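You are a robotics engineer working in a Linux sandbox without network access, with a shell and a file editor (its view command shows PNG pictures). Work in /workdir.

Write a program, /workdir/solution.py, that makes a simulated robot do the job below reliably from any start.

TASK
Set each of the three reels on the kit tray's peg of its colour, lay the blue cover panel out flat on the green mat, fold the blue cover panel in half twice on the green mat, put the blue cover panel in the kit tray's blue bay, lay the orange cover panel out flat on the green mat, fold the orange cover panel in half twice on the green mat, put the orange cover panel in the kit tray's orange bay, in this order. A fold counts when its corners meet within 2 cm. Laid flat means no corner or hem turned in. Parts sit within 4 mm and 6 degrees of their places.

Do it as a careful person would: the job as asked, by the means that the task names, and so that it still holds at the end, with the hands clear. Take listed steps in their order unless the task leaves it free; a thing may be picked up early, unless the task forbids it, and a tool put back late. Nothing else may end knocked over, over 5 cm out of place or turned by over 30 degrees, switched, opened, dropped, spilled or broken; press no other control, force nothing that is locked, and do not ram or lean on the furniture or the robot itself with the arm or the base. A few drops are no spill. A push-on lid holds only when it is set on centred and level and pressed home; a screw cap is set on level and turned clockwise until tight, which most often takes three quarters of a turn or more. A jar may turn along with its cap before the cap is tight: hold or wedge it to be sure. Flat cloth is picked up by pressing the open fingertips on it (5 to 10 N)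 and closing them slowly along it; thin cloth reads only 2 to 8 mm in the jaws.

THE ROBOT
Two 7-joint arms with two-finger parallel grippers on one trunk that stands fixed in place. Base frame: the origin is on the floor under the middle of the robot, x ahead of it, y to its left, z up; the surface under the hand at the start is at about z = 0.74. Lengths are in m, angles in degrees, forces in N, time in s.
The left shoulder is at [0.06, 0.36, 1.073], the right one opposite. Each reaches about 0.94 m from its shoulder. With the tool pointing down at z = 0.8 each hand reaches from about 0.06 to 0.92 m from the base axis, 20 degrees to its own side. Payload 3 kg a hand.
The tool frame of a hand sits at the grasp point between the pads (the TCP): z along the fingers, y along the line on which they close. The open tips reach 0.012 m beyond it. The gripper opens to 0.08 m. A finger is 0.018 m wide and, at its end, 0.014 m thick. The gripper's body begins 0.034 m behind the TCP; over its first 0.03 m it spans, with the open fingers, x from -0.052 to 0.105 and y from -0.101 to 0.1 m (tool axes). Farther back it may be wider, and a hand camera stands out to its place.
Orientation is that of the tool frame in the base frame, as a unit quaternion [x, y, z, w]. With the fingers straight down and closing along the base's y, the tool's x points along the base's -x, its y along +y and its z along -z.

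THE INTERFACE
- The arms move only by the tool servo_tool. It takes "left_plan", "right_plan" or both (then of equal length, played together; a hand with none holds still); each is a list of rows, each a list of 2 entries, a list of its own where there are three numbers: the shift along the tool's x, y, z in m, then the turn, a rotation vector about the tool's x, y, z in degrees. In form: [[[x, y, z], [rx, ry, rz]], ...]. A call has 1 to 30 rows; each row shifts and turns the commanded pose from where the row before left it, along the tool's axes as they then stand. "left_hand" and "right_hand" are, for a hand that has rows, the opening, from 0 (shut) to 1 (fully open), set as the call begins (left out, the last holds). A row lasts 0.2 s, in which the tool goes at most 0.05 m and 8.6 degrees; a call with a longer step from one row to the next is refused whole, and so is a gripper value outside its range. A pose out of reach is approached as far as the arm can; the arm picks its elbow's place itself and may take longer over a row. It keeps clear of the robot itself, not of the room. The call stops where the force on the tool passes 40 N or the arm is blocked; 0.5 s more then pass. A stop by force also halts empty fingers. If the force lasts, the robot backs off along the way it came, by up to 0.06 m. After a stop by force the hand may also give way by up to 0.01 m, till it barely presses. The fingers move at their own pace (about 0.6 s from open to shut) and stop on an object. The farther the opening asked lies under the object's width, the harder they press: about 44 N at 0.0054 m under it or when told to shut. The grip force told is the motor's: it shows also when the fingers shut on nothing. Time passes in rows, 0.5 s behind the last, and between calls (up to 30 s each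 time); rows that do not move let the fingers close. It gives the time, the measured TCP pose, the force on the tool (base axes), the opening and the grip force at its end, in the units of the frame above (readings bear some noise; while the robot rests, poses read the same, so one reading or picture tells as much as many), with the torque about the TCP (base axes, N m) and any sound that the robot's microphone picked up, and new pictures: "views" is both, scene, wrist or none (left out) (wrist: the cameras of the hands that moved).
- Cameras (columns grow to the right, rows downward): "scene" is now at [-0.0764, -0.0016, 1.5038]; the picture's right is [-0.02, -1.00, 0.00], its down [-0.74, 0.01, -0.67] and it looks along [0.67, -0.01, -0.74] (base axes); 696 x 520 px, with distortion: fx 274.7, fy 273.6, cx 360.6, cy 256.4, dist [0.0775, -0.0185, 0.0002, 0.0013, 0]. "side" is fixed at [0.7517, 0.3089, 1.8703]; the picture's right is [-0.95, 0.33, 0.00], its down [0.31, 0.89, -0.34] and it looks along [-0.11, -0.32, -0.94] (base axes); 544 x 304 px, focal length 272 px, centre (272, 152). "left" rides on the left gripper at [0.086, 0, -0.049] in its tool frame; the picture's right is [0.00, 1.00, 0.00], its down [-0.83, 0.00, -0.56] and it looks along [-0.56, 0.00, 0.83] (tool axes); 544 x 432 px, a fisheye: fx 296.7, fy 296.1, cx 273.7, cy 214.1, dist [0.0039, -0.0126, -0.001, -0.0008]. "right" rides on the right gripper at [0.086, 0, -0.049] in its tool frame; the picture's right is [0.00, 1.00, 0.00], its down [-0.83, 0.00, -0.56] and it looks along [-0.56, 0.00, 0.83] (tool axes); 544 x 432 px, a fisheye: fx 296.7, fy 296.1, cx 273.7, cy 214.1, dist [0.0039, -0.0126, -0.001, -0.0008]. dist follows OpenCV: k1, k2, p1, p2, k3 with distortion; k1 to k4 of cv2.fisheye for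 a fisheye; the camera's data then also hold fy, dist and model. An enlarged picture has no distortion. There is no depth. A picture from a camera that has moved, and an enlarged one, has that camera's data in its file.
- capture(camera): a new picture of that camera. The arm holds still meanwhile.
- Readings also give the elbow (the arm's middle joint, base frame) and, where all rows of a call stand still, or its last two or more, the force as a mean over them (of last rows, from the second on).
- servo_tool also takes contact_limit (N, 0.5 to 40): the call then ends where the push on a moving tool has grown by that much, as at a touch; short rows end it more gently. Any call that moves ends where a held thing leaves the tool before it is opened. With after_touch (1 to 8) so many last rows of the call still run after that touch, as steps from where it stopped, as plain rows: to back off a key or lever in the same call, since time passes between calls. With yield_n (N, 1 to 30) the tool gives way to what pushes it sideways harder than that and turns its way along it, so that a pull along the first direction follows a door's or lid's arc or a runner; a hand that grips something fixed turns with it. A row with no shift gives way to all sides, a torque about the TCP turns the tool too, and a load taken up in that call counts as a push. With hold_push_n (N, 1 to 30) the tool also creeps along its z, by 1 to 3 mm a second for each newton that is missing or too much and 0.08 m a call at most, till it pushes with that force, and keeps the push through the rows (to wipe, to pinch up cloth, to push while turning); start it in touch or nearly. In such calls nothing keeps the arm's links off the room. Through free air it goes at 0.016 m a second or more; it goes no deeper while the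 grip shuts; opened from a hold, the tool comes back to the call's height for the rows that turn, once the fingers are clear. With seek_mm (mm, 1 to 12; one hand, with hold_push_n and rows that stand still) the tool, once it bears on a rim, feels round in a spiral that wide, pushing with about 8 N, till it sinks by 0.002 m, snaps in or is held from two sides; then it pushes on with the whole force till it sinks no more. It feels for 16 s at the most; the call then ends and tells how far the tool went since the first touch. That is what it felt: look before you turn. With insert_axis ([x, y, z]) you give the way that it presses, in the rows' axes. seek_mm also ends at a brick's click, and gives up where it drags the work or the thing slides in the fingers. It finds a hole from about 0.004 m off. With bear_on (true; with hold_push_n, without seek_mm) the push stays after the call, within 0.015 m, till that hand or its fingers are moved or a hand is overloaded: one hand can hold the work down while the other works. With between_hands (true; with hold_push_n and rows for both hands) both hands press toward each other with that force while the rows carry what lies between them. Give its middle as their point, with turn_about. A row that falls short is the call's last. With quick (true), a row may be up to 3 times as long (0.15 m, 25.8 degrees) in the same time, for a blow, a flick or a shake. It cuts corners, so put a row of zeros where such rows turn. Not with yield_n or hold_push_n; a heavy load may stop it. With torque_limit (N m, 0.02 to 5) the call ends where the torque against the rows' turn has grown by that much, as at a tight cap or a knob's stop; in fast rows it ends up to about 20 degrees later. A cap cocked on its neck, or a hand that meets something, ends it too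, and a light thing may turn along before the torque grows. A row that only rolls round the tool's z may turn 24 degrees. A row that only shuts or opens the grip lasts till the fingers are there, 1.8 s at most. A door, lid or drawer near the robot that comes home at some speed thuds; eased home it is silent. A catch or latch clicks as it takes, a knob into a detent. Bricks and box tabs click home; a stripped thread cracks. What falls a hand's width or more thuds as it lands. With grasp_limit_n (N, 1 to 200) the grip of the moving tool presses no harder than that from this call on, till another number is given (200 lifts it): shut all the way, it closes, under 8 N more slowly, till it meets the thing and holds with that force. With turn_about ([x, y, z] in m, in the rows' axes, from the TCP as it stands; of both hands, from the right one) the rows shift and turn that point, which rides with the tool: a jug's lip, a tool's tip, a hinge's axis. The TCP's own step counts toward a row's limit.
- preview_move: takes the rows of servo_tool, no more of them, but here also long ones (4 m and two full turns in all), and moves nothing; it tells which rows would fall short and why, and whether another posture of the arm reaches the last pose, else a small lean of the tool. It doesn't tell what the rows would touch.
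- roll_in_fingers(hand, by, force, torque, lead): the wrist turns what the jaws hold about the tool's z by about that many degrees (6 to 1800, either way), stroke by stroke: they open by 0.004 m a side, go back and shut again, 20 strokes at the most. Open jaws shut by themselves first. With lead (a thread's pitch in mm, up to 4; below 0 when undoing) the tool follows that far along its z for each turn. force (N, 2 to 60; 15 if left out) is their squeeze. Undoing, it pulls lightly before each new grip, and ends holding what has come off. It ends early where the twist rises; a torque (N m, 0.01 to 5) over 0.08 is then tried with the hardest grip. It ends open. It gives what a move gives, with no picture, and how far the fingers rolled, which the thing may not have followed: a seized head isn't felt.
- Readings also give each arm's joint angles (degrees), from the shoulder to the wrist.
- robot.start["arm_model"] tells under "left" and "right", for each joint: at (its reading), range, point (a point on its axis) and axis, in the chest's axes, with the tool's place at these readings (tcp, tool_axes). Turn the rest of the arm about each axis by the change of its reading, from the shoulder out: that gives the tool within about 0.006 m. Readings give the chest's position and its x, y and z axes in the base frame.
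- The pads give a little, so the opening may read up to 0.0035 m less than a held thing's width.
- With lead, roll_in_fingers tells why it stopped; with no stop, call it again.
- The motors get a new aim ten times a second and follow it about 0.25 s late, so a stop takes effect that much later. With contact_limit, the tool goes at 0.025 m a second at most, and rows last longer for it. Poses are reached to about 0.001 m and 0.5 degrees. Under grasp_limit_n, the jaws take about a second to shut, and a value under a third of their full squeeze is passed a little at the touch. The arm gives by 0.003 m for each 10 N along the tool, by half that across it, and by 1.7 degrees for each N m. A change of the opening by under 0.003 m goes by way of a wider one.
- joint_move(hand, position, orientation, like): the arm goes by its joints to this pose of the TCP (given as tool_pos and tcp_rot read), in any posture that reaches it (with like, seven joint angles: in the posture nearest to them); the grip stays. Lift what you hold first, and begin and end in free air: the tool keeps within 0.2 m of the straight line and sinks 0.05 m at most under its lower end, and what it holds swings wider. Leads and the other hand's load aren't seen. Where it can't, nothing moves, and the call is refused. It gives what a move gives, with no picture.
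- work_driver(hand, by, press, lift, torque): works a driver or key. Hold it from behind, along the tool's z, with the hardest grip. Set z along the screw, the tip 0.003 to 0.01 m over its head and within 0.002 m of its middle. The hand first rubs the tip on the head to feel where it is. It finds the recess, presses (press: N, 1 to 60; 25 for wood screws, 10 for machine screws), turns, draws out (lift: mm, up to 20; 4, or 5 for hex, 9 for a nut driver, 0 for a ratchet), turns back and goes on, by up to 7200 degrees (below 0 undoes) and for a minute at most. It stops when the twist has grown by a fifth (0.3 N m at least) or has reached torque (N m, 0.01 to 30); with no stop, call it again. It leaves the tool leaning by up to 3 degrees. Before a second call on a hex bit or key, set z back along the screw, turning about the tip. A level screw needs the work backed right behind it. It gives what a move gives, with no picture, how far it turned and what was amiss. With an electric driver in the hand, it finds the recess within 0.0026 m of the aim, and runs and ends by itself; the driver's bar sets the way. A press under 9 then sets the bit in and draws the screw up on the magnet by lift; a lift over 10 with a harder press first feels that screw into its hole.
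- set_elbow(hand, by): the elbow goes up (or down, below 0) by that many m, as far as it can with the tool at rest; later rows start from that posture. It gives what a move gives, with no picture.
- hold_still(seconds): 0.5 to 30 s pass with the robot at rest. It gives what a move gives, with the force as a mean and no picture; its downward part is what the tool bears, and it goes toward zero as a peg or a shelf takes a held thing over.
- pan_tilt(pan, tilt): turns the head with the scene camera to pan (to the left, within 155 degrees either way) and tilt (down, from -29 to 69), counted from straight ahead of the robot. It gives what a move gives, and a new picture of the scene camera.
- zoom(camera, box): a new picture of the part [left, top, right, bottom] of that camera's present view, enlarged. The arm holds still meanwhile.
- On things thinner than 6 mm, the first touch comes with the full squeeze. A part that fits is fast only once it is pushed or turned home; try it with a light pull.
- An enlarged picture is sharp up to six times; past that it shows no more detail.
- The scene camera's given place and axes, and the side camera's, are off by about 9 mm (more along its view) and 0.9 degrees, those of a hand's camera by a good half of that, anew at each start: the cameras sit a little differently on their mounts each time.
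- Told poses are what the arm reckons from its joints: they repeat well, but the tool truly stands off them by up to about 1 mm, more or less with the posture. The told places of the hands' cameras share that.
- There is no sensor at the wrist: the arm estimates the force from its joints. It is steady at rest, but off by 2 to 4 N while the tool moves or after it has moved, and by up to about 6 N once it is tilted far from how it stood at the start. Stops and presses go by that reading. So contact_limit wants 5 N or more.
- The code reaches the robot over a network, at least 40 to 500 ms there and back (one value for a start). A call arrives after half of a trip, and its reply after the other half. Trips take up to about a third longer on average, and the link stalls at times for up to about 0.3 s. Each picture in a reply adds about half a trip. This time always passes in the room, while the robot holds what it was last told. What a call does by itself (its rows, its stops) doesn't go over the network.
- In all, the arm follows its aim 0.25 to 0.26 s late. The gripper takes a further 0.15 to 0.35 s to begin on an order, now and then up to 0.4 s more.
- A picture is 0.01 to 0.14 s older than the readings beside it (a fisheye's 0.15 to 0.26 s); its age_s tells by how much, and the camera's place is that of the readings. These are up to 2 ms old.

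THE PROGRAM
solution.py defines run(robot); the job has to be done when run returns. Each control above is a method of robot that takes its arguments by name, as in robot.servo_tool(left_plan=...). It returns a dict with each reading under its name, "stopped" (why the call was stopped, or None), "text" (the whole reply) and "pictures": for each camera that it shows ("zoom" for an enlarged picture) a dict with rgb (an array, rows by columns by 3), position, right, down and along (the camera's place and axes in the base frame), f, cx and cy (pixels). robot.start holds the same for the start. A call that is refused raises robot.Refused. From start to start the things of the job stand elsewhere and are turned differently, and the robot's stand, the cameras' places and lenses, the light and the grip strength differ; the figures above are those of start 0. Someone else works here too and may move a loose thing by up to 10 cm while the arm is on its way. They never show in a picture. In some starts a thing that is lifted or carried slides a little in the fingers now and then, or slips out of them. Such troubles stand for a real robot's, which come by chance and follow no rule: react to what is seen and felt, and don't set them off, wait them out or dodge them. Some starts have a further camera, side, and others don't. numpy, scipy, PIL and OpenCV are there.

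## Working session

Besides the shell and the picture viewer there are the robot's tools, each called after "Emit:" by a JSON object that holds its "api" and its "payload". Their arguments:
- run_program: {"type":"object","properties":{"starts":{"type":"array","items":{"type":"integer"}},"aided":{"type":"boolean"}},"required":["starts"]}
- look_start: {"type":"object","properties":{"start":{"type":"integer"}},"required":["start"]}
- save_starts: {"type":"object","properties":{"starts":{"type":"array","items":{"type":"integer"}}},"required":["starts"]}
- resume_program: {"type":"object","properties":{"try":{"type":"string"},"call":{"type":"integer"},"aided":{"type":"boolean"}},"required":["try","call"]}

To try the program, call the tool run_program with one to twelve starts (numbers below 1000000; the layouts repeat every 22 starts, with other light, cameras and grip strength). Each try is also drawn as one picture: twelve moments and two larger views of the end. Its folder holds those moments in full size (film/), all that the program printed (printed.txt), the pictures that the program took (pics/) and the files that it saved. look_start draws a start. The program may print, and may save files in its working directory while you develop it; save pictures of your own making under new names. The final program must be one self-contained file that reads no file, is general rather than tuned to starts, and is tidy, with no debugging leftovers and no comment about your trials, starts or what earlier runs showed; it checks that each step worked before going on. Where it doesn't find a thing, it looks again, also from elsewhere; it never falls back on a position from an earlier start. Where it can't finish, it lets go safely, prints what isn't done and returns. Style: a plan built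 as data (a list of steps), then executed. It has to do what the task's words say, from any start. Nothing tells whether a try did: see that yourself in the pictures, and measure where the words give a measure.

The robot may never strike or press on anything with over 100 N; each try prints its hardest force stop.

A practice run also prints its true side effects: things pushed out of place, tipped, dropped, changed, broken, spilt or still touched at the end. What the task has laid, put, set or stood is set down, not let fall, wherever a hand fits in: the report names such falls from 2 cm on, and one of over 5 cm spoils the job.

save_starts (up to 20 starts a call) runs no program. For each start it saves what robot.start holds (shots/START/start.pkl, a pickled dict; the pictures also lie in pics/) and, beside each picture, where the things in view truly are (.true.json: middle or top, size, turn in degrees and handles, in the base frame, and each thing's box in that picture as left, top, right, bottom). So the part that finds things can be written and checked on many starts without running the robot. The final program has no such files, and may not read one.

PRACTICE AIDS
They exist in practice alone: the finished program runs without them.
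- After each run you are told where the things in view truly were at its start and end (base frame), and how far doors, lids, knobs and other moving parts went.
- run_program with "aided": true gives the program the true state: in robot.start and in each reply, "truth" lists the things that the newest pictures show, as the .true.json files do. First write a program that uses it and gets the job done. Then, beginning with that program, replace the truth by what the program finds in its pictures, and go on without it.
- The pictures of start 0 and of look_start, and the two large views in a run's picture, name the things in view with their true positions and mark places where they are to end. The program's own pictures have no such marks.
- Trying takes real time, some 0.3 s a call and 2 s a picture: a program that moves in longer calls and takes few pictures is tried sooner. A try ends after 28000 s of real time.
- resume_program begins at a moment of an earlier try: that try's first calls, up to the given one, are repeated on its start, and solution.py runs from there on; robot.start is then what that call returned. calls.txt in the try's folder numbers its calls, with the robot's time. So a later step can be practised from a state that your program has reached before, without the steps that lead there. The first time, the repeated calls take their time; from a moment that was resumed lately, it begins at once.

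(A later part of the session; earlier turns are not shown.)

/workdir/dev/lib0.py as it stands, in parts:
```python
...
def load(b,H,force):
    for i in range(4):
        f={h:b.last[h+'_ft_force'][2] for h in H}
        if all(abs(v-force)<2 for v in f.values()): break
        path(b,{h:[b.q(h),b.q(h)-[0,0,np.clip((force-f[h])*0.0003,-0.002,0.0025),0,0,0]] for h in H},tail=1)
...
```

View /workdir/dev/s.png

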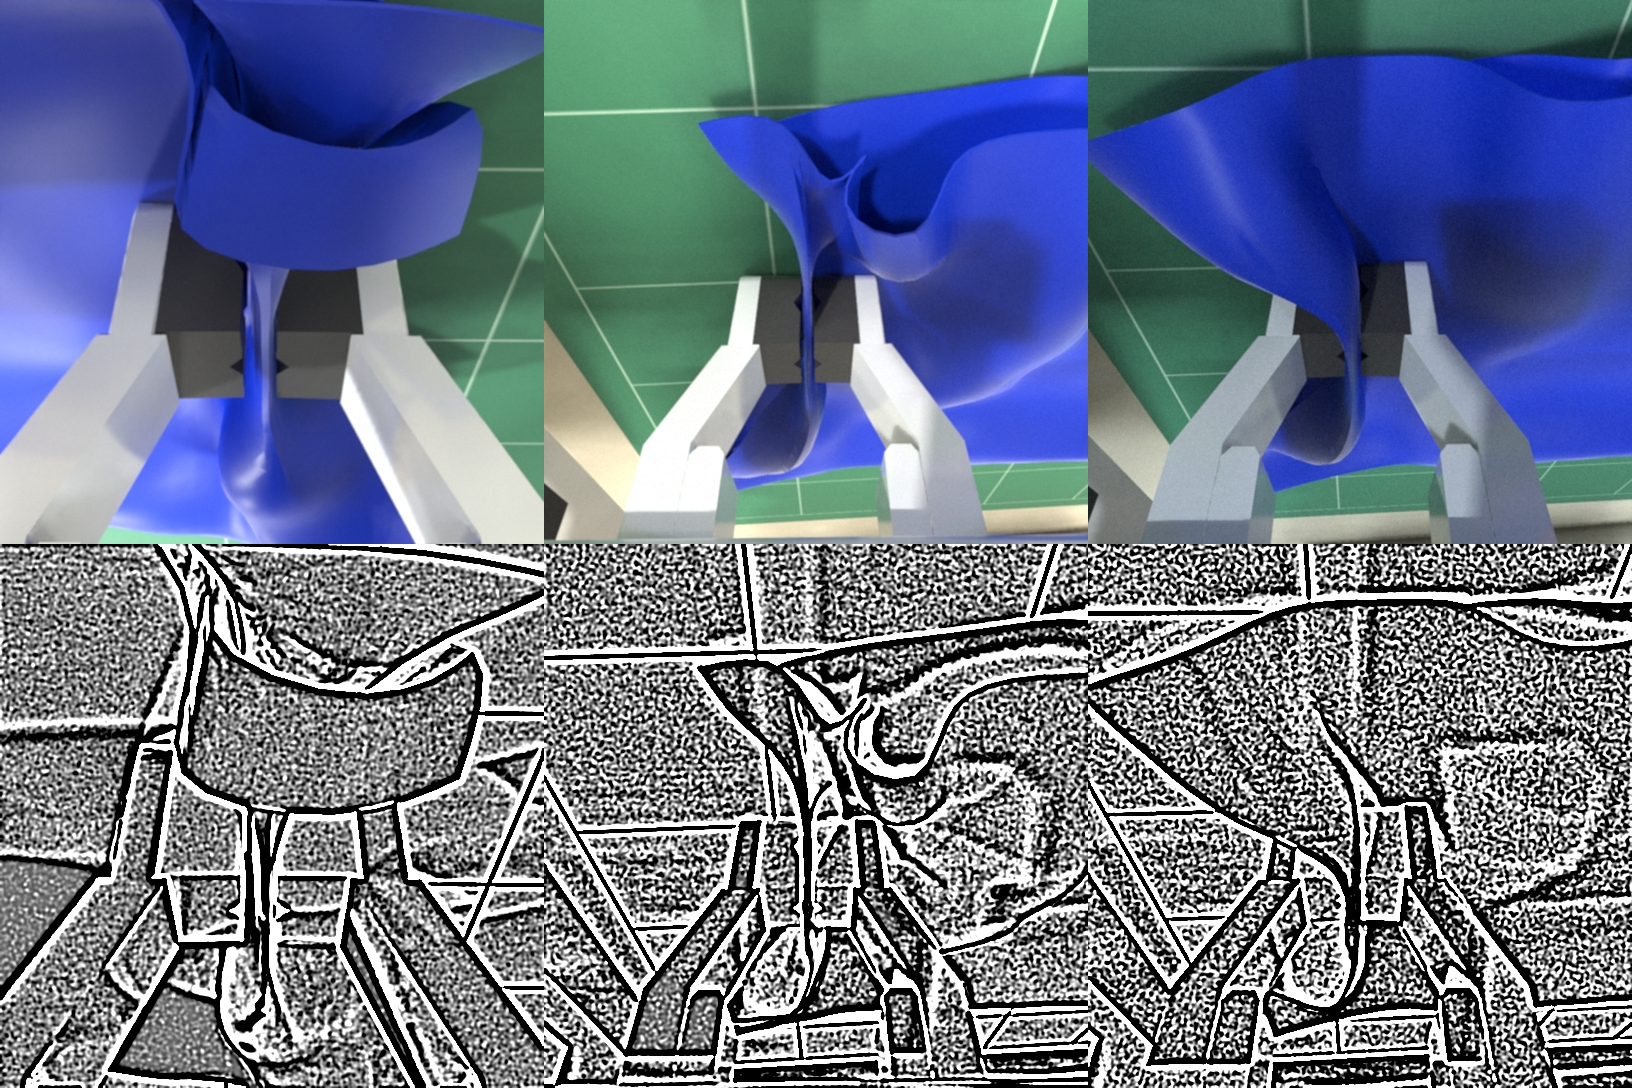

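```bash
cd /workdir; ls dev runs | head -120
```

```text
dev:
cam.py
e1.py
e2.py
e3.py
e4.py
e5.py
e6.py
e7.py
e8.py
e9.py
last.sh
lib0.py
lib1.py
m_a.png
m_b.png
mont.py
s.png
sheet.py
summ.py
t1.py

runs:
003_start0
004_start18
005_start18
006_start18
007_start18
008_start18
009_start18
010_start18
010_start6
011_start6
013_start18
013_start40
013_start62
013_start84
014_start18
014_start40
014_start62
014_start84
015_start84
016_start18
017_start18
018_start18
019_start18
020_start18
021_start18
022_start18
023_start18
024_start18
025_start18
026_start18
026_start40
026_start62
026_start84
027_start18
027_start40
028_start18
028_start40
029_start106
029_start128
029_start18
029_start40
029_start62
029_start84
030_start18
030_start40
031_start106
031_start128
031_start18
031_start40
031_start62
031_start84
032_start106
032_start128
032_start18
032_start40
032_start62
032_start84
033_start106
033_start128
033_start18
033_start40
033_start62
033_start84
034_start106
034_start128
034_start18
034_start40
034_start62
034_start84
```

```bash
cd /workdir; cat dev/lib1.py; echo ------; cat dev/e9.py; echo -----; cat dev/cam.py; cat dev/sheet.py; cat dev/last.sh
```

```text
import math, time, pickle
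import numpy as np, cv2
from scipy.spatial.transform import Rotation as Rot
DOWN = Rot.from_quat([0, 1, 0, 0])
BOTH=['left','right']; SIDE=dict(left=1,right=-1)
def rot(q):
    return Rot.from_euler('z', q[3], degrees=True) * DOWN * Rot.from_euler('y', q[4], degrees=True) * Rot.from_euler('x', q[5], degrees=True)
def P(xy, z, yaw=0, pitch=0, roll=0): return np.array([xy[0], xy[1], z, yaw, pitch, roll], float)
def up(q,dz): return q+[0,0,dz,0,0,0]
def unit(v): return np.asarray(v,float)/np.linalg.norm(v)
def ang(v): return np.degrees(np.arctan2(v[1],v[0]))
def lean(p): p=np.radians(abs(p)); return 0.009*np.sin(p)-0.012*(1-np.cos(p))
class Bot:
    def __init__(s, robot):
        s.r = robot; s.last = dict(robot.start); s.n = 0; s.t0=time.time()
    def upd(s, rep):
        s.last.update(rep); s.n += 1; return rep
    def q(s, h):
        R = Rot.from_quat(s.last[h + '_tcp_rot'])
        M = R.as_matrix(); y = M[:,1]
        yaw = np.degrees(np.arctan2(-y[0], y[1]))
        e = (DOWN.inv() * Rot.from_euler('z', -yaw, degrees=True) * R).as_euler('YXZ', degrees=True)
        if h == 'left' and yaw > 120: yaw -= 360
        if h == 'right' and yaw < -120: yaw += 360
        return np.array([*s.last[h + '_tool_pos'], yaw, e[0], e[1]])
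    def show(s, tag='', hands=('left','right')):
        L = s.last
        print(f"[{s.n}] {tag} t={L['time_s']} {(L.get('stopped') or '')[:90]}", *[f"| {h[0]} {np.round(s.q(h)[:3],4).tolist()} F={L[h+'_ft_force']} w={L[h+'_gripper_width']}" for h in hands], flush=True)
    def truth(s, key='panel',tag=''):
        for t in s.last.get('truth', []):
            if key in t['name'] and 'own_corners' in t:
                C = np.array(t['own_corners']); D = np.linalg.norm(C[:,None]-C[None],axis=2)
                print(f'{tag}[{s.n}]', t['name'][:1], ' '.join(f'{c[0]*1000:.0f},{c[1]*1000:.0f},{c[2]*1000-740:.0f}' for c in C), 'top', round(t['top_z']*1000-740), 'open', t['lies_open'], 'd', *[int(1000*D[i,j]) for i,j in ((0,1),(1,2),(2,3),(3,0),(0,2),(1,3))],flush=True)
    def move(s, left=None, right=None, step=0.045, turn=8.0, tail=0, **kw):
        ways = {h: [s.q(h)] + [np.array(x, float) for x in w] for h, w in (('left', left), ('right', right)) if w is not None}
        rows = {h: [] for h in ways}
        cur = {h: (w[0][:3], Rot.from_quat(s.last[h + '_tcp_rot'])) for h, w in ways.items()}
        for k in range(1, len(next(iter(ways.values())))):
            n = 1
            for w in ways.values():
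                d = w[k] - w[k-1]
                n = max(n, math.ceil(np.linalg.norm(d[:3]) / step - 1e-6), math.ceil(np.linalg.norm(d[3:]) / turn - 1e-6))
            for h, w in ways.items():
                for i in range(1, n + 1):
                    q = w[k-1] + (w[k] - w[k-1]) * i / n; p, R = cur[h]; R2 = rot(q)
                    rows[h].append([R.inv().apply(q[:3] - p).tolist(), np.degrees((R.inv() * R2).as_rotvec()).tolist()]); cur[h] = (q[:3], R2)
        for h in rows: rows[h] += [[[0,0,0],[0,0,0]]] * tail
        N = len(next(iter(rows.values())))
        for i in range(0, N, 30):
            rep = s.upd(s.r.servo_tool(**{h + '_plan': r[i:i+30] for h, r in rows.items()}, **kw))
            if rep['stopped']: print('STOP', s.n, rep['stopped'][:80]); break
        for h, w in ways.items():
            if np.linalg.norm(s.q(h)[:2] - w[-1][:2]) > 0.008 and not rep['stopped']:
                print('SHORT', h, np.round(s.q(h),3), np.round(w[-1],3), [l for l in rep['text'].split('\n') if not l.startswith(('left_','right_','chest','head','time'))]); raise SystemExit
        return rep
    def rel(s, hands, d, **kw):
        d = np.r_[d, np.zeros(6-len(d))]
        return s.move(**{h: [s.q(h) + d] for h in hands}, **kw)
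    def still(s, hands, n=1, **kw):
        return s.upd(s.r.servo_tool(**{h + '_plan': [[[0,0,0],[0,0,0]]] * n for h in hands}, **kw))
    def cap(s, cam):
        return s.upd(s.r.capture(camera=cam))['pictures'][cam]
    def zoom(s, cam, box):
        return s.upd(s.r.zoom(camera=cam, box=box))['pictures']['zoom']
    def w(s,h): return s.last[h+'_gripper_width']
    def fz(s,h): return s.last[h+'_ft_force'][2]
def T(b, name):
    for t in b.last['truth']:
        if t['name'] == name: return t
def corners(b,name='blue cover panel'): return np.array(T(b,name)['own_corners'])[:,:2]
def box_of(pic, xy, half=0.25):
    pts=np.array([[xy[0]+a*half,xy[1]+c*half,0.742] for a in (-1,1) for c in (-1,1)])-pic['position']
    u=pic['cx']+pic['f']*(pts@pic['right'])/(pts@pic['along']); v=pic['cy']+pic['f']*(pts@pic['down'])/(pts@pic['along'])
    return [int(u.min()),int(v.min()),int(u.max()),int(v.max())]
def snap(b, tag, box=None, key='panel'):
    p = b.cap('scene') if box is None else b.zoom('scene', box)
    b.truth(key,f"{tag} t{b.last['time_s']:.0f}"); return p
VAR = {0.6659: 0, 0.6409: 1, 0.5927: 2, 0.5776: 3, 0.5211: 4, 0.5643: 5, 0.5245: 6, 0.6151: 7}
def variant(robot): return VAR.get(robot.start['left_tool_pos'][0],0)
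def path(b,ways,tail=0,**kw):
    rows={}
    for h,w in ways.items():
        rows[h]=[]
        for a,c in zip(w[:-1],w[1:]):
            R=rot(a); rows[h].append([R.inv().apply(c[:3]-a[:3]).tolist(), np.degrees((R.inv()*rot(c)).as_rotvec()).tolist()])
        rows[h]+=[[[0,0,0],[0,0,0]]]*tail
    return b.upd(b.r.servo_tool(**{h+'_plan':r for h,r in rows.items()},**kw))
def hands(H,w): return {h+'_hand':min(1.0,max(0.0,w/0.08)) for h in H}
def elbows(b,H,to=1.25):
    for h in H:
        q=b.q(h); r=np.hypot(q[0]-0.06,q[1]-0.36*SIDE[h]); e=b.last[h+'_elbow'][2]
        if r<0.57 and e>to+0.03: b.upd(b.r.set_elbow(hand=h,by=round(to-e,3)))
def sink(b,dz,n=5,tail=2):
    return path(b,{h:[up(b.q(h),-d*i/n) for i in range(n+1)] for h,d in dz.items()},tail=tail)
def seat(b,poses,w,pre=0.0023):
    H=list(poses)
    b.move(**{h:[up(q,0.05),up(q,0.02)] for h,q in poses.items()},**hands(H,w))
    elbows(b,H)
    b.move(**{h:[up(q,0.007),up(q,0.002)] for h,q in poses.items()})
    sink(b,{h:b.q(h)[2]-q[2]+pre for h,q in poses.items()})
    for i in range(2):
        if all(5.5<=b.fz(h)<=11 for h in H): break
        sink(b,{h:np.clip((8-b.fz(h))*0.0003,-0.001,0.002) for h in H},n=2)
def fmt(b,H): return '/'.join(f"{b.w(h)*1000:.1f}:{b.fz(h):.0f}:{b.q(h)[2]*1000-750:.1f}" for h in H)+('!' if b.last['stopped'] else '')
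def pinch(b,poses,w=0.055,limit=12,mid=None):
    H=list(poses); seat(b,poses,w); log=[fmt(b,H)]
    if mid:
        b.still(H,1,grasp_limit_n=limit,**hands(H,w/2)); log.append(fmt(b,H)); mid()
    b.still(H,1,grasp_limit_n=limit,**hands(H,0)); log.append(fmt(b,H))
    b.still(H,2,grasp_limit_n=200,**hands(H,0)); log.append(fmt(b,H))
    print('PINCH',*log,'elb',*[np.round(b.last[h+'_elbow'][1:],2).tolist() for h in H],f'[{b.n}]',flush=True)
def drag(b,h,p,yaw,d,dyaw=0,z=0.7533,force=6,speed=0.1):
    b.move(**{h:[P(p,0.83,yaw)],h+'_hand':1.0})
    seat(b,{h:P(p,z,yaw)},0.08,0.001)
    b.rel([h],[d[0],d[1],0,dyaw], step=speed*0.2, hold_push_n=force)
    b.rel([h],[0,0,0.06])
def park(b, mat):
    b.move(left=[np.r_[b.q('left')[:2],0.88,b.q('left')[3:]],P([mat[0]+0.05,mat[1]+0.33],1.0,-90)], right=[np.r_[b.q('right')[:2],0.88,b.q('right')[3:]],P([mat[0]+0.05,mat[1]-0.3],1.0,90)])
def fold1(b,mat,sg,PT=8,shift=0.0,name='blue cover panel'):
    """sg: side (+1 left) on which the open edge ends; left near, right far"""
    C=corners(b,name); C=C[np.argsort(C[:,0])]; N=C[:2].mean(0); F=C[2:].mean(0); e=unit(F-N); a=ang(e); n=np.array([-e[1],e[0]])
    R=F-0.018*e+sg*shift*n; L=N+0.018*e+sg*shift*n; d=np.linalg.norm(L-R)/2; z=0.7553+lean(PT)
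    b.move(left=[P(L+[-0.03,0.1],0.87,a,-PT)],right=[P(R+[0.03,-0.1],0.87,a+180,-PT)])
    pinch(b,dict(left=P(L,z,a,-PT),right=P(R,z,a+180,-PT)))
    way=[(0,0.80),(0,0.915),(-0.10,0.92),(-0.06,0.885),(0.06,0.77),(0.075,0.76)]
    b.move(left=[P(mat+[-d,-sg*y],z,0,-PT) for y,z in way],right=[P(mat+[d,-sg*y],z,180,-PT) for y,z in way],step=0.025)
    b.still(BOTH,1,left_hand=0.3,right_hand=0.3)
    b.rel(BOTH,[0,-sg*0.04,0.005],step=0.015)
    b.rel(BOTH,[0,0,0.04])
    park(b,mat)
def fold2(b,mat,sg,PS=15,line=0.003,bulge=0.0065,name='blue cover panel',w=0.055):
    C=np.array(T(b,name)['own_corners']); C=C[np.argsort(C[:,0])]
    A=C[:2,:2].mean(0); B=C[2:,:2].mean(0); M=(A+B)/2; u=unit(B-A); n=np.array([-u[1],u[0]])*sg; a=ang(u)
    K=corners(b,name); bot=K[[1,2]]
    out=((bot-M)@n).mean(); print('bottom sticks out',round(2*out,4))
    off=0.009*np.cos(np.radians(PS))-0.012*np.sin(np.radians(PS))
    S=M+n*(out+bulge-line-off); Q=M-n*0.150; hs,hq=('left','right') if sg>0 else ('right','left')
    yaw=dict(left=-90,right=90); pit={hs:-PS,hq:-8}; pos={hs:S,hq:Q}
    b.move(**{h:[P(pos[h]+[0,0.04*SIDE[h]],0.87,a+yaw[h],pit[h])] for h in BOTH})
    pinch(b,{hs:P(S,0.7553+lean(PS),a+yaw[hs],-PS),hq:P(Q,0.756+lean(8),a+yaw[hq],-8)},w=w,mid=lambda:b.zoom(hs,[150,240,394,432]))
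    c=(S+Q)/2; d=np.linalg.norm(S-Q)/2
    way=[(0,0.80),(0,0.885),(-0.08,0.89),(-0.05,0.86),(0.05,0.772),(0.065,0.762)]
    mv=lambda way: b.move(**{h:[P(c+[-x,d*SIDE[h]],z,yaw[h],pit[h]) for x,z in way] for h in BOTH},step=0.025)
    mv(way[:2]); b.cap(hs); b.truth(name,'lifted')
    mv(way[2:])
    b.still(BOTH,1,left_hand=0.3,right_hand=0.3)
    b.rel(BOTH,[-0.04,0,0.005],step=0.015)
    b.rel(BOTH,[0,0,0.04])
    park(b,mat)
def prefix(b,mat):
    O=np.array(T(b,'orange cover panel')['centre'][:2]); C=corners(b)
    b.move(right=[P([0.45,-0.2],0.95,90)])
    drag(b,'left',O+[0.04,0.10],-45,[0.09,0.06])
    a=ang(C[2]-C[1])
    drag(b,'left',(C[2]+C[3])/2-[0.03,0],a,[0.085,0],-a,speed=0.06)
    b.move(left=[P([0.5,0.35],0.95,-90)])
    b.cap('left'); C=corners(b); a=ang(C[2]-C[1]); p=(C[1]+C[2])/2+[0,0.02]
    drag(b,'right',p,90+a,mat+[0,-0.15]-p,-a,z=0.7553,force=7,speed=0.06)
    park(b,mat)
def letgo(b,H):
    b.still(H,1,**hands(H,0.06)); b.rel(H,[0,0,0.05],step=0.02)
def fold1(b,mat,sg=1,PT=8,shift=0.002,name='blue cover panel',cy=0.0):
    C=corners(b,name); C=C[np.argsort(C[:,0])]; N=C[:2].mean(0); F=C[2:].mean(0); e=unit(F-N); a=ang(e); n=np.array([-e[1],e[0]])
    R=F-0.006*e+sg*shift*n; L=N+0.024*e+sg*shift*n; d=np.linalg.norm(L-R)/2; z=0.7553+lean(PT)
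    b.move(left=[P(L+[-0.03,0.1],0.87,a,-PT)],right=[P(R+[0.03,-0.1],0.87,a+180,-PT)])
    pinch(b,dict(left=P(L,z,a,-PT),right=P(R,z,a+180,-PT)))
    way=[(0,0.80),(0,0.915),(-0.14,0.92),(-0.10,0.885),(0.03,0.78),(0.07,0.765)]
    b.move(left=[P(mat+[-d+0.008,cy-sg*y],z,0,-PT) for y,z in way],right=[P(mat+[d+0.008,cy-sg*y],z,180,-PT) for y,z in way],step=0.025)
    letgo(b,BOTH)
    park(b,mat)
def scoop(b,G,depth=0.046,gap=0.009,roll=1.7,stage=0.009,z=0.7544,end=0.0):
    """G: hand -> (edge point, inward normal, yaw, pitch)"""
    H=list(G); w=depth+gap
    def q(h,x,r=roll):
        edge,n,yaw,pitch=G[h]; sgn=np.sign(rot(P([0,0],0,yaw)).as_matrix()[:2,1]@n)
        return P(edge+n*(depth-x/2),z+lean(pitch)+(w/2+0.007)*np.sin(np.radians(roll)),yaw,pitch,-sgn*r)
    seat(b,{h:q(h,w) for h in H},w); log=[fmt(b,H)]
    xs=np.linspace(w,0,int(round(w/stage))+1)
    for x0,x in zip(xs[:-1],xs[1:]):
        r=path(b,{h:[q(h,x0),q(h,x)] for h in H},tail=1,**hands(H,max(x,end))); log.append(fmt(b,H))
        if r['stopped'] and x>0: sink(b,{h:0.002 for h in H},n=3)
    b.still(H,2,**hands(H,end)); log.append(fmt(b,H))
    print('SCOOP',*log,f'[{b.n}]',flush=True)
def pat(b,h,p,yaw,z,w=0.0):
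    b.move(**{h:[P(p,0.80,yaw)]},**hands([h],w)); b.move(**{h:[P(p,z+0.004,yaw),P(p,z,yaw)]},step=0.008,tail=2); b.rel([h],[0,0,0.04])
------
def zig(b,mat,offs,name='blue cover panel',depth=0.046,box=None):
    C=corners(b,name); C=C[np.argsort(C[:,0])]; A=C[:2].mean(0); B=C[2:].mean(0); u=unit(B-A); a=ang(u); n=np.array([-u[1],u[0]])
    H=list(offs); yaw=dict(left=-90,right=90); pt=-10 if len(H)==2 else 0
    G={h:(A-n*o+u*0.007,u,a+yaw[h],pt) for h,o in offs.items()}
    b.move(**{h:[P(G[h][0]+[0,0.03*SIDE[h]],0.86,a+yaw[h],pt)] for h in H})
    scoop(b,G,depth=depth); b.zoom('left',[130,150,414,432]); b.truth(name,'scooped')
    xe=mat[0]-0.08; y0=mat[1]+0.08
    go=lambda way,o=np.array([xe,y0]),a=0: b.move(**{h:[P(o+Rot.from_euler('z',a,degrees=True).apply([x,-offs[h],0])[:2],0.754+z,a+yaw[h],pt) for x,z in way] for h in H},step=0.025)
    go([(0.01,0.06),(-0.03,0.2),(-0.06,0.26)]); b.cap('scene'); b.truth(name,'hang')
    go([(-0.02,0.215),(0.07,0.17),(0.19,0.075)]); b.cap('left'); b.truth(name,'flipped')
    C=np.array(T(b,name)['own_corners']); K=C[np.argsort(C[:,2])[:2],:2].mean(0)
    go([(0.14,0.10),(0.095,0.07),(0.06,0.025),(depth+0.007,0.012)],K); b.cap('left'); b.truth(name,'held')
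    b.rel(H,[-0.028,0,0],step=0.01,**hands(H,0.06)); b.rel(H,[0,0,0.06]); b.cap('left'); b.truth(name,'free')
    park(b,mat); snap(b,'fold2',box,name)
    for o in offs.values(): pat(b,'left',K+[0.03,-o],-90,0.756)
    park(b,mat); snap(b,'patted',box,name)
def run(robot):
    V=variant(robot); print('variant',V)
    b = Bot(robot); mat=np.array(T(b,'green mat')['top'][:2]); BOX=box_of(robot.start['pictures']['scene'],mat,0.2)
    prefix(b,mat)
    b.cap('scene')
    fold1(b,mat)
    snap(b,'fold1',BOX,'blue cover')
    zig(b,mat,[dict(left=0.082),dict(left=0.082),dict(left=0.06),dict(left=0.06),dict(left=0.02,right=0.152),dict(left=0.02,right=0.152)][V],box=BOX)
-----
import numpy as np, cv2, json
def project(pic, P):
    P = np.asarray(P, float)
    d = P - pic['position']
    x, y, z = d @ np.asarray(pic['right']), d @ np.asarray(pic['down']), d @ np.asarray(pic['along'])
    k = pic.get('dist')
    if pic.get('model') == 'fisheye':
        r = np.hypot(x, y) + 1e-12; t = np.arctan2(r, z); t2 = t * t
        s = t * (1 + t2 * (k[0] + t2 * (k[1] + t2 * (k[2] + t2 * k[3])))) / r
        a, b = x * s, y * s; ok = t < 1.15
    else:
        ok = z > 1e-3; z = np.where(ok, z, 1.0); a, b = x / z, y / z
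        if k is not None:
            r2 = a * a + b * b; g = 1 + r2 * (k[0] + r2 * (k[1] + r2 * k[4])); ok &= r2 < 3
            a, b = a * g + 2 * k[2] * a * b + k[3] * (r2 + 2 * a * a), b * g + k[2] * (r2 + 2 * b * b) + 2 * k[3] * a * b
    uv = np.stack([pic['cx'] + pic['f'] * a, pic['cy'] + pic.get('fy', pic['f']) * b], -1)
    return np.where(ok[..., None], uv, -1e4)
def ortho(pic, x0, x1, y0, y1, z=0.742, res=0.002):
    xs = np.arange(x1, x0, -res); ys = np.arange(y1, y0, -res)
    X, Y = np.meshgrid(xs, ys, indexing='ij')
    uv = project(pic, np.stack([X, Y, np.full_like(X, z)], -1)).astype(np.float32)
    return cv2.remap(pic['rgb'], uv[..., 0], uv[..., 1], cv2.INTER_LINEAR)
def load(f):
    p = json.load(open(f[:-4] + '.json')); p = {k: (np.array(v) if isinstance(v, list) else v) for k, v in p.items()}
    p['rgb'] = cv2.imread(f)[..., ::-1].copy(); return p
def grid(im, x1, y1, res, step=0.1):
    im = im.copy()
    for x in np.arange(-1, 2, step):
        r = int(round((x1 - x) / res))
        if 0 <= r < im.shape[0]: im[r, ::4] = 255; cv2.putText(im, f'{x:.2f}', (0, r), 0, 0.35, (255, 255, 0), 1)
    for y in np.arange(-1, 2, step):
        c = int(round((y1 - y) / res))
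        if 0 <= c < im.shape[1]: im[::4, c] = 255; cv2.putText(im, f'{y:.2f}', (c, 10), 0, 0.35, (255, 255, 0), 1)
    return im
import sys,cv2,numpy as np,glob
# usage: sheet.py out cols width files...
out,cols,W=sys.argv[1],int(sys.argv[2]),int(sys.argv[3])
ims=[]
for f in sys.argv[4:]:
    im=cv2.imread(f); h,w=im.shape[:2]
    im=cv2.resize(im,(W,int(h*W/w)),interpolation=cv2.INTER_AREA)
    t=f.split('/')[1].split('start')[-1]+':'+f.split('/')[-1][:-4]
    cv2.putText(im,t,(4,14),0,0.5,(0,0,0),3);cv2.putText(im,t,(4,14),0,0.5,(0,255,255),1)
    ims.append(im)
rows=[]
for i in range(0,len(ims),cols):
    r=ims[i:i+cols]; H=max(x.shape[0] for x in r)
    r=[np.pad(x,((0,H-x.shape[0]),(0,0),(0,0))) for x in r]+[np.zeros((H,W,3),np.uint8)]*(cols-len(r))
    rows.append(np.hstack(r))
cv2.imwrite(out,np.vstack(rows))
#!/bin/bash
# contact sheet of the newest run call's own pictures: cols width [pattern] [run]
N=$(ls runs | sort | tail -1 | cut -c1-3); [ -n "$4" ] && N=$4
python3 dev/sheet.py dev/s.png ${1:-3} ${2:-400} $(ls -v runs/${N}_*/pics/*${3}*.png | grep -v /000_); date
```

View /workdir/start0/pics/000_scene.png

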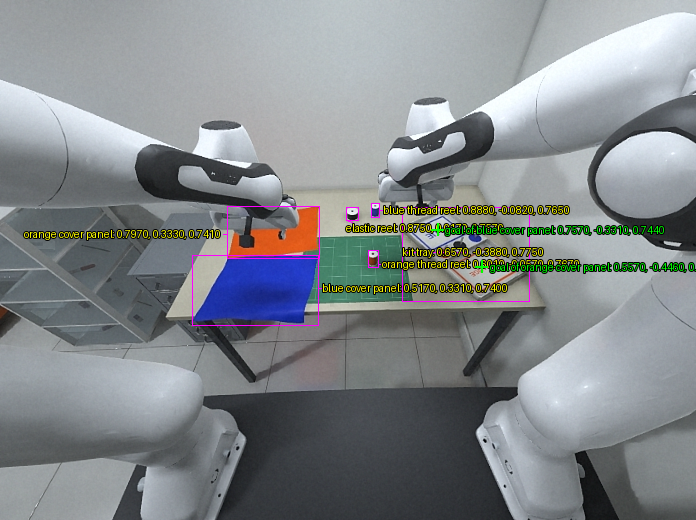

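```bash
cd /workdir; ls runs/034_start18 runs/034_start18/pics; for s in 18 40 62 84; do echo == $s; cat runs/034_start$s/printed.txt | cut -c1-220; done; python3 -c "
import json;d=json.load(open('shots/18/pics/000_scene.true.json'));print(json.dumps(d)[:3500])"
```

```text
runs/034_start18:
calls.txt
film
film.png
pics
printed.txt
solution.py

runs/034_start18/pics:
000_left.json
000_left.png
000_right.json
000_right.png
000_scene.json
000_scene.png
000_side.json
000_side.png
023_left.json
023_left.png
034_scene.json
034_scene.png
049_zoom.json
049_zoom.png
064_zoom.json
064_zoom.png
066_scene.json
066_scene.png
068_left.json
068_left.png
071_left.json
071_left.png
074_left.json
074_left.png
077_zoom.json
077_zoom.png
083_zoom.json
083_zoom.png
== 18
variant 0
PINCH 55.1:9:6.9/54.8:6:6.7 1.9:8:6.9/1.9:6:6.7 1.6:8:6.9/1.9:6:6.7 elb [0.07, 1.17] [-0.29, 1.23] [33]
fold1 t74[38] b 345,3,3 353,-2,3 634,-1,2 627,-2,4 top 15 open 0.52 d 9 281 7 282 289 274
SCOOP 55.6:6:5.7 45.6:7:5.7 39.7:10:5.7 25.7:10:5.6 17.0:8:5.6 9.2:8:5.8 2.4:9:6.1 2.4:9:6.1 [49]
scooped[50] b 363,-9,16 364,-15,6 634,-1,2 625,-1,4 top 32 open 0.47 d 11 270 9 262 271 261
hang[52] b 318,-9,257 316,-18,246 327,-33,14 337,-40,20 top 286 open 0.09 d 14 232 13 239 244 228
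flipped[54] b 568,-9,75 562,-19,66 384,-32,2 394,-35,2 top 105 open 0.39 d 14 189 10 190 199 180
held[56] b 400,-45,19 395,-57,11 386,-32,2 396,-34,2 top 38 open 0.26 d 15 28 10 20 25 24
free[59] b 376,-42,2 380,-51,2 386,-32,2 396,-34,2 top 33 open 0.26 d 9 19 10 21 14 23
fold2 t108[61] b 376,-42,2 380,-51,2 386,-32,2 396,-34,2 top 33 open 0.26 d 9 19 10 21 14 23
patted t118[66] b 384,-33,3 384,-49,3 386,-32,3 396,-34,2 top 25 open 0.27 d 16 17 10 12 2 19
== 40
variant 1
PINCH 55.0:6:6.7/55.0:8:6.4 1.9:7:6.6/1.9:8:6.5 1.8:7:6.6/1.8:8:6.5 elb [0.25, 1.26] [-0.28, 1.24] [34]
fold1 t76[39] b 345,2,6 353,-2,2 635,-1,2 627,-1,4 top 15 open 0.52 d 9 282 8 282 290 274
SCOOP 55.0:6:5.1 45.4:5:5.2 35.2:5:5.3 27.1:6:5.2 21.0:7:5.5 9.6:5:5.7 2.5:5:5.6 2.5:5:5.6 [50]
scooped[51] b 363,-13,13 362,-20,2 635,-1,2 622,2,4 top 31 open 0.47 d 13 273 13 259 272 260
hang[53] b 326,-10,256 322,-17,254 330,-25,3 334,-23,26 top 287 open 0.1 d 8 251 23 230 253 228
flipped[55] b 571,-9,76 569,-16,73 373,-37,9 398,-19,2 top 101 open 0.4 d 7 207 31 188 210 185
held[57] b 399,-44,15 399,-52,5 373,-38,8 399,-19,2 top 38 open 0.27 d 12 29 32 28 27 33
free[60] b 374,-42,4 392,-39,3 372,-38,4 399,-19,2 top 30 open 0.27 d 18 20 33 34 4 21
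fold2 t107[62] b 374,-42,4 392,-39,3 372,-38,4 399,-19,2 top 30 open 0.27 d 18 20 33 34 4 21
patted t116[67] b 379,-35,4 392,-44,3 372,-38,6 399,-19,2 top 30 open 0.28 d 15 21 33 25 7 25
== 62
variant 2
PINCH 55.1:8:6.5/55.1:6:6.1 1.9:8:6.8/1.9:6:6.1 1.9:6:6.8/1.9:5:6.1 elb [0.07, 1.16] [-0.29, 1.24] [34]
fold1 t74[39] b 345,3,3 350,-6,3 632,1,2 627,0,4 top 15 open 0.52 d 10 282 5 282 287 277
SCOOP 54.7:10:5.2 46.4:10:5.5 36.5:10:5.4 25.8:9:5.4 18.2:10:5.6 10.3:11:5.9 3.4:10:5.8 3.4:11:5.8 [50]
scooped[51] b 356,-16,9 368,-22,5 632,1,2 621,4,4 top 27 open 0.48 d 14 265 11 265 276 254
hang[53] b 327,-3,267 327,-16,262 328,-13,5 333,-13,27 top 287 open 0.1 d 13 257 22 240 262 235
flipped[55] b 580,-3,83 576,-18,77 374,-18,4 399,-6,2 top 106 open 0.39 d 16 214 27 198 221 192
held[57] b 405,-21,23 413,-30,11 374,-18,3 399,-6,2 top 38 open 0.28 d 16 41 27 26 37 29
free[60] b 382,-18,3 398,-28,4 373,-18,2 399,-6,2 top 33 open 0.28 d 18 27 28 20 9 22
fold2 t106[62] b 382,-18,3 398,-28,4 373,-18,2 399,-6,2 top 33 open 0.28 d 18 27 28 20 9 22
patted t114[67] b 386,-13,3 399,-24,4 373,-18,4 399,-6,2 top 33 open 0.28 d 17 26 28 14 13 18
== 84
variant 3
PINCH 54.9:7:6.5/55.2:8:6.9 2.1:7:6.6/1.8:7:6.9 1.8:7:6.5/1.8:8:6.9 elb [0.07, 1.16] [-0.29, 1.24] [34]
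fold1 t76[39] b 344,2,3 352,-3,2 634,-1,2 626,-1,4 top 15 open 0.52 d 9 282 8 282 290 274
SCOOP 55.5:6:5.2 45.9:5:5.2 35.7:7:5.1 27.0:6:5.3 16.5:6:5.5 11.1:7:5.6 3.3:7:5.5 3.3:7:5.5 [50]
scooped[51] b 384,-5,10 385,-10,8 633,-1,2 622,3,5 top 27 open 0.47 d 5 248 12 238 249 237
hang[53] b 351,-7,256 349,-11,256 326,-4,9 334,-3,30 top 282 open 0.1 d 4 248 22 226 248 226
flipped[55] b 599,-7,72 597,-11,72 377,-3,2 400,-1,2 top 104 open 0.38 d 4 231 23 211 232 209
held[57] b 438,-5,11 436,-8,11 377,-3,2 401,-1,2 top 49 open 0.27 d 3 59 24 38 61 36
free[60] b 403,-4,3 407,-11,4 377,-3,2 401,-1,2 top 48 open 0.27 d 8 31 24 3 26 11
fold2 t109[62] b 403,-4,3 407,-11,4 377,-3,2 401,-1,2 top 48 open 0.27 d 8 31 24 3 26 11
patted t119[67] b 409,2,3 409,-8,4 377,-3,2 401,-1,2 top 47 open 0.28 d 10 32 24 8 32 10
{"time_s": 0.0, "things": [{"name": "kit tray", "centre": [0.573, -0.461, 0.775], "size": [0.236, 0.412, 0.07], "yaw": 93.0, "tilt": 0, "foot_top_z": [0.74, 0.81], "box": [404, 131, 538, 248]}, {"name": "orange thread reel", "centre": [0.721, -0.237, 0.765], "size": [0.036, 0.036, 0.05], "yaw": -95.0, "tilt": 0, "foot_top_z": [0.74, 0.79], "box": [374, 147, 387, 168]}, {"name": "blue thread reel", "centre": [0.789, -0.08, 0.765], "size": [0.036, 0.036, 0.05], "yaw": 156.0, "tilt": 0, "foot_top_z": [0.74, 0.79], "box": [322, 139, 334, 160]}, {"name": "elastic reel", "centre": [0.707, -0.064, 0.757], "size": [0.05, 0.05, 0.034], "yaw": -94.0, "tilt": 0, "foot_top_z": [0.74, 0.774], "box": [318, 160, 335, 180]}, {"name": "blue cover panel", "centre": [0.401, 0.231, 0.738], "corners": [[0.547, 0.068, 0.742], [0.524, 0.409, 0.741], [0.272, 0.398, 0.693], [0.281, 0.058, 0.713]], "top_z": 0.744, "own_corners": [[0.272, 0.398, 0.693], [0.281, 0.058, 0.713], [0.547, 0.068, 0.742], [0.524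, 0.409, 0.741]], "lies_open": 0.98, "box": [153, 218, 303, 339]}, {"name": "green mat", "top": [0.49, -0.085, 0.742], "size": [0.39, 0.32], "yaw": -90.0}, {"name": "kit tray's blue bay", "top": [0.688, -0.454, 0.744], "size": [0.23, 0.175], "yaw": 93.0}, {"name": "orange cover panel", "centre": [0.664, 0.266, 0.741], "corners": [[0.827, 0.413, 0.74], [0.548, 0.452, 0.741], [0.51, 0.113, 0.743], [0.789, 0.074, 0.74]], "top_z": 0.744, "own_corners": [[0.789, 0.074, 0.74], [0.827, 0.413, 0.74], [0.548, 0.452, 0.741], [0.51, 0.113, 0.743]], "lies_open": 1.0, "box": [143, 160, 282, 239]}, {"name": "kit tray's orange bay", "top": [0.458, -0.467, 0.744], "size": [0.23, 0.175], "yaw": 93.0}]}
```

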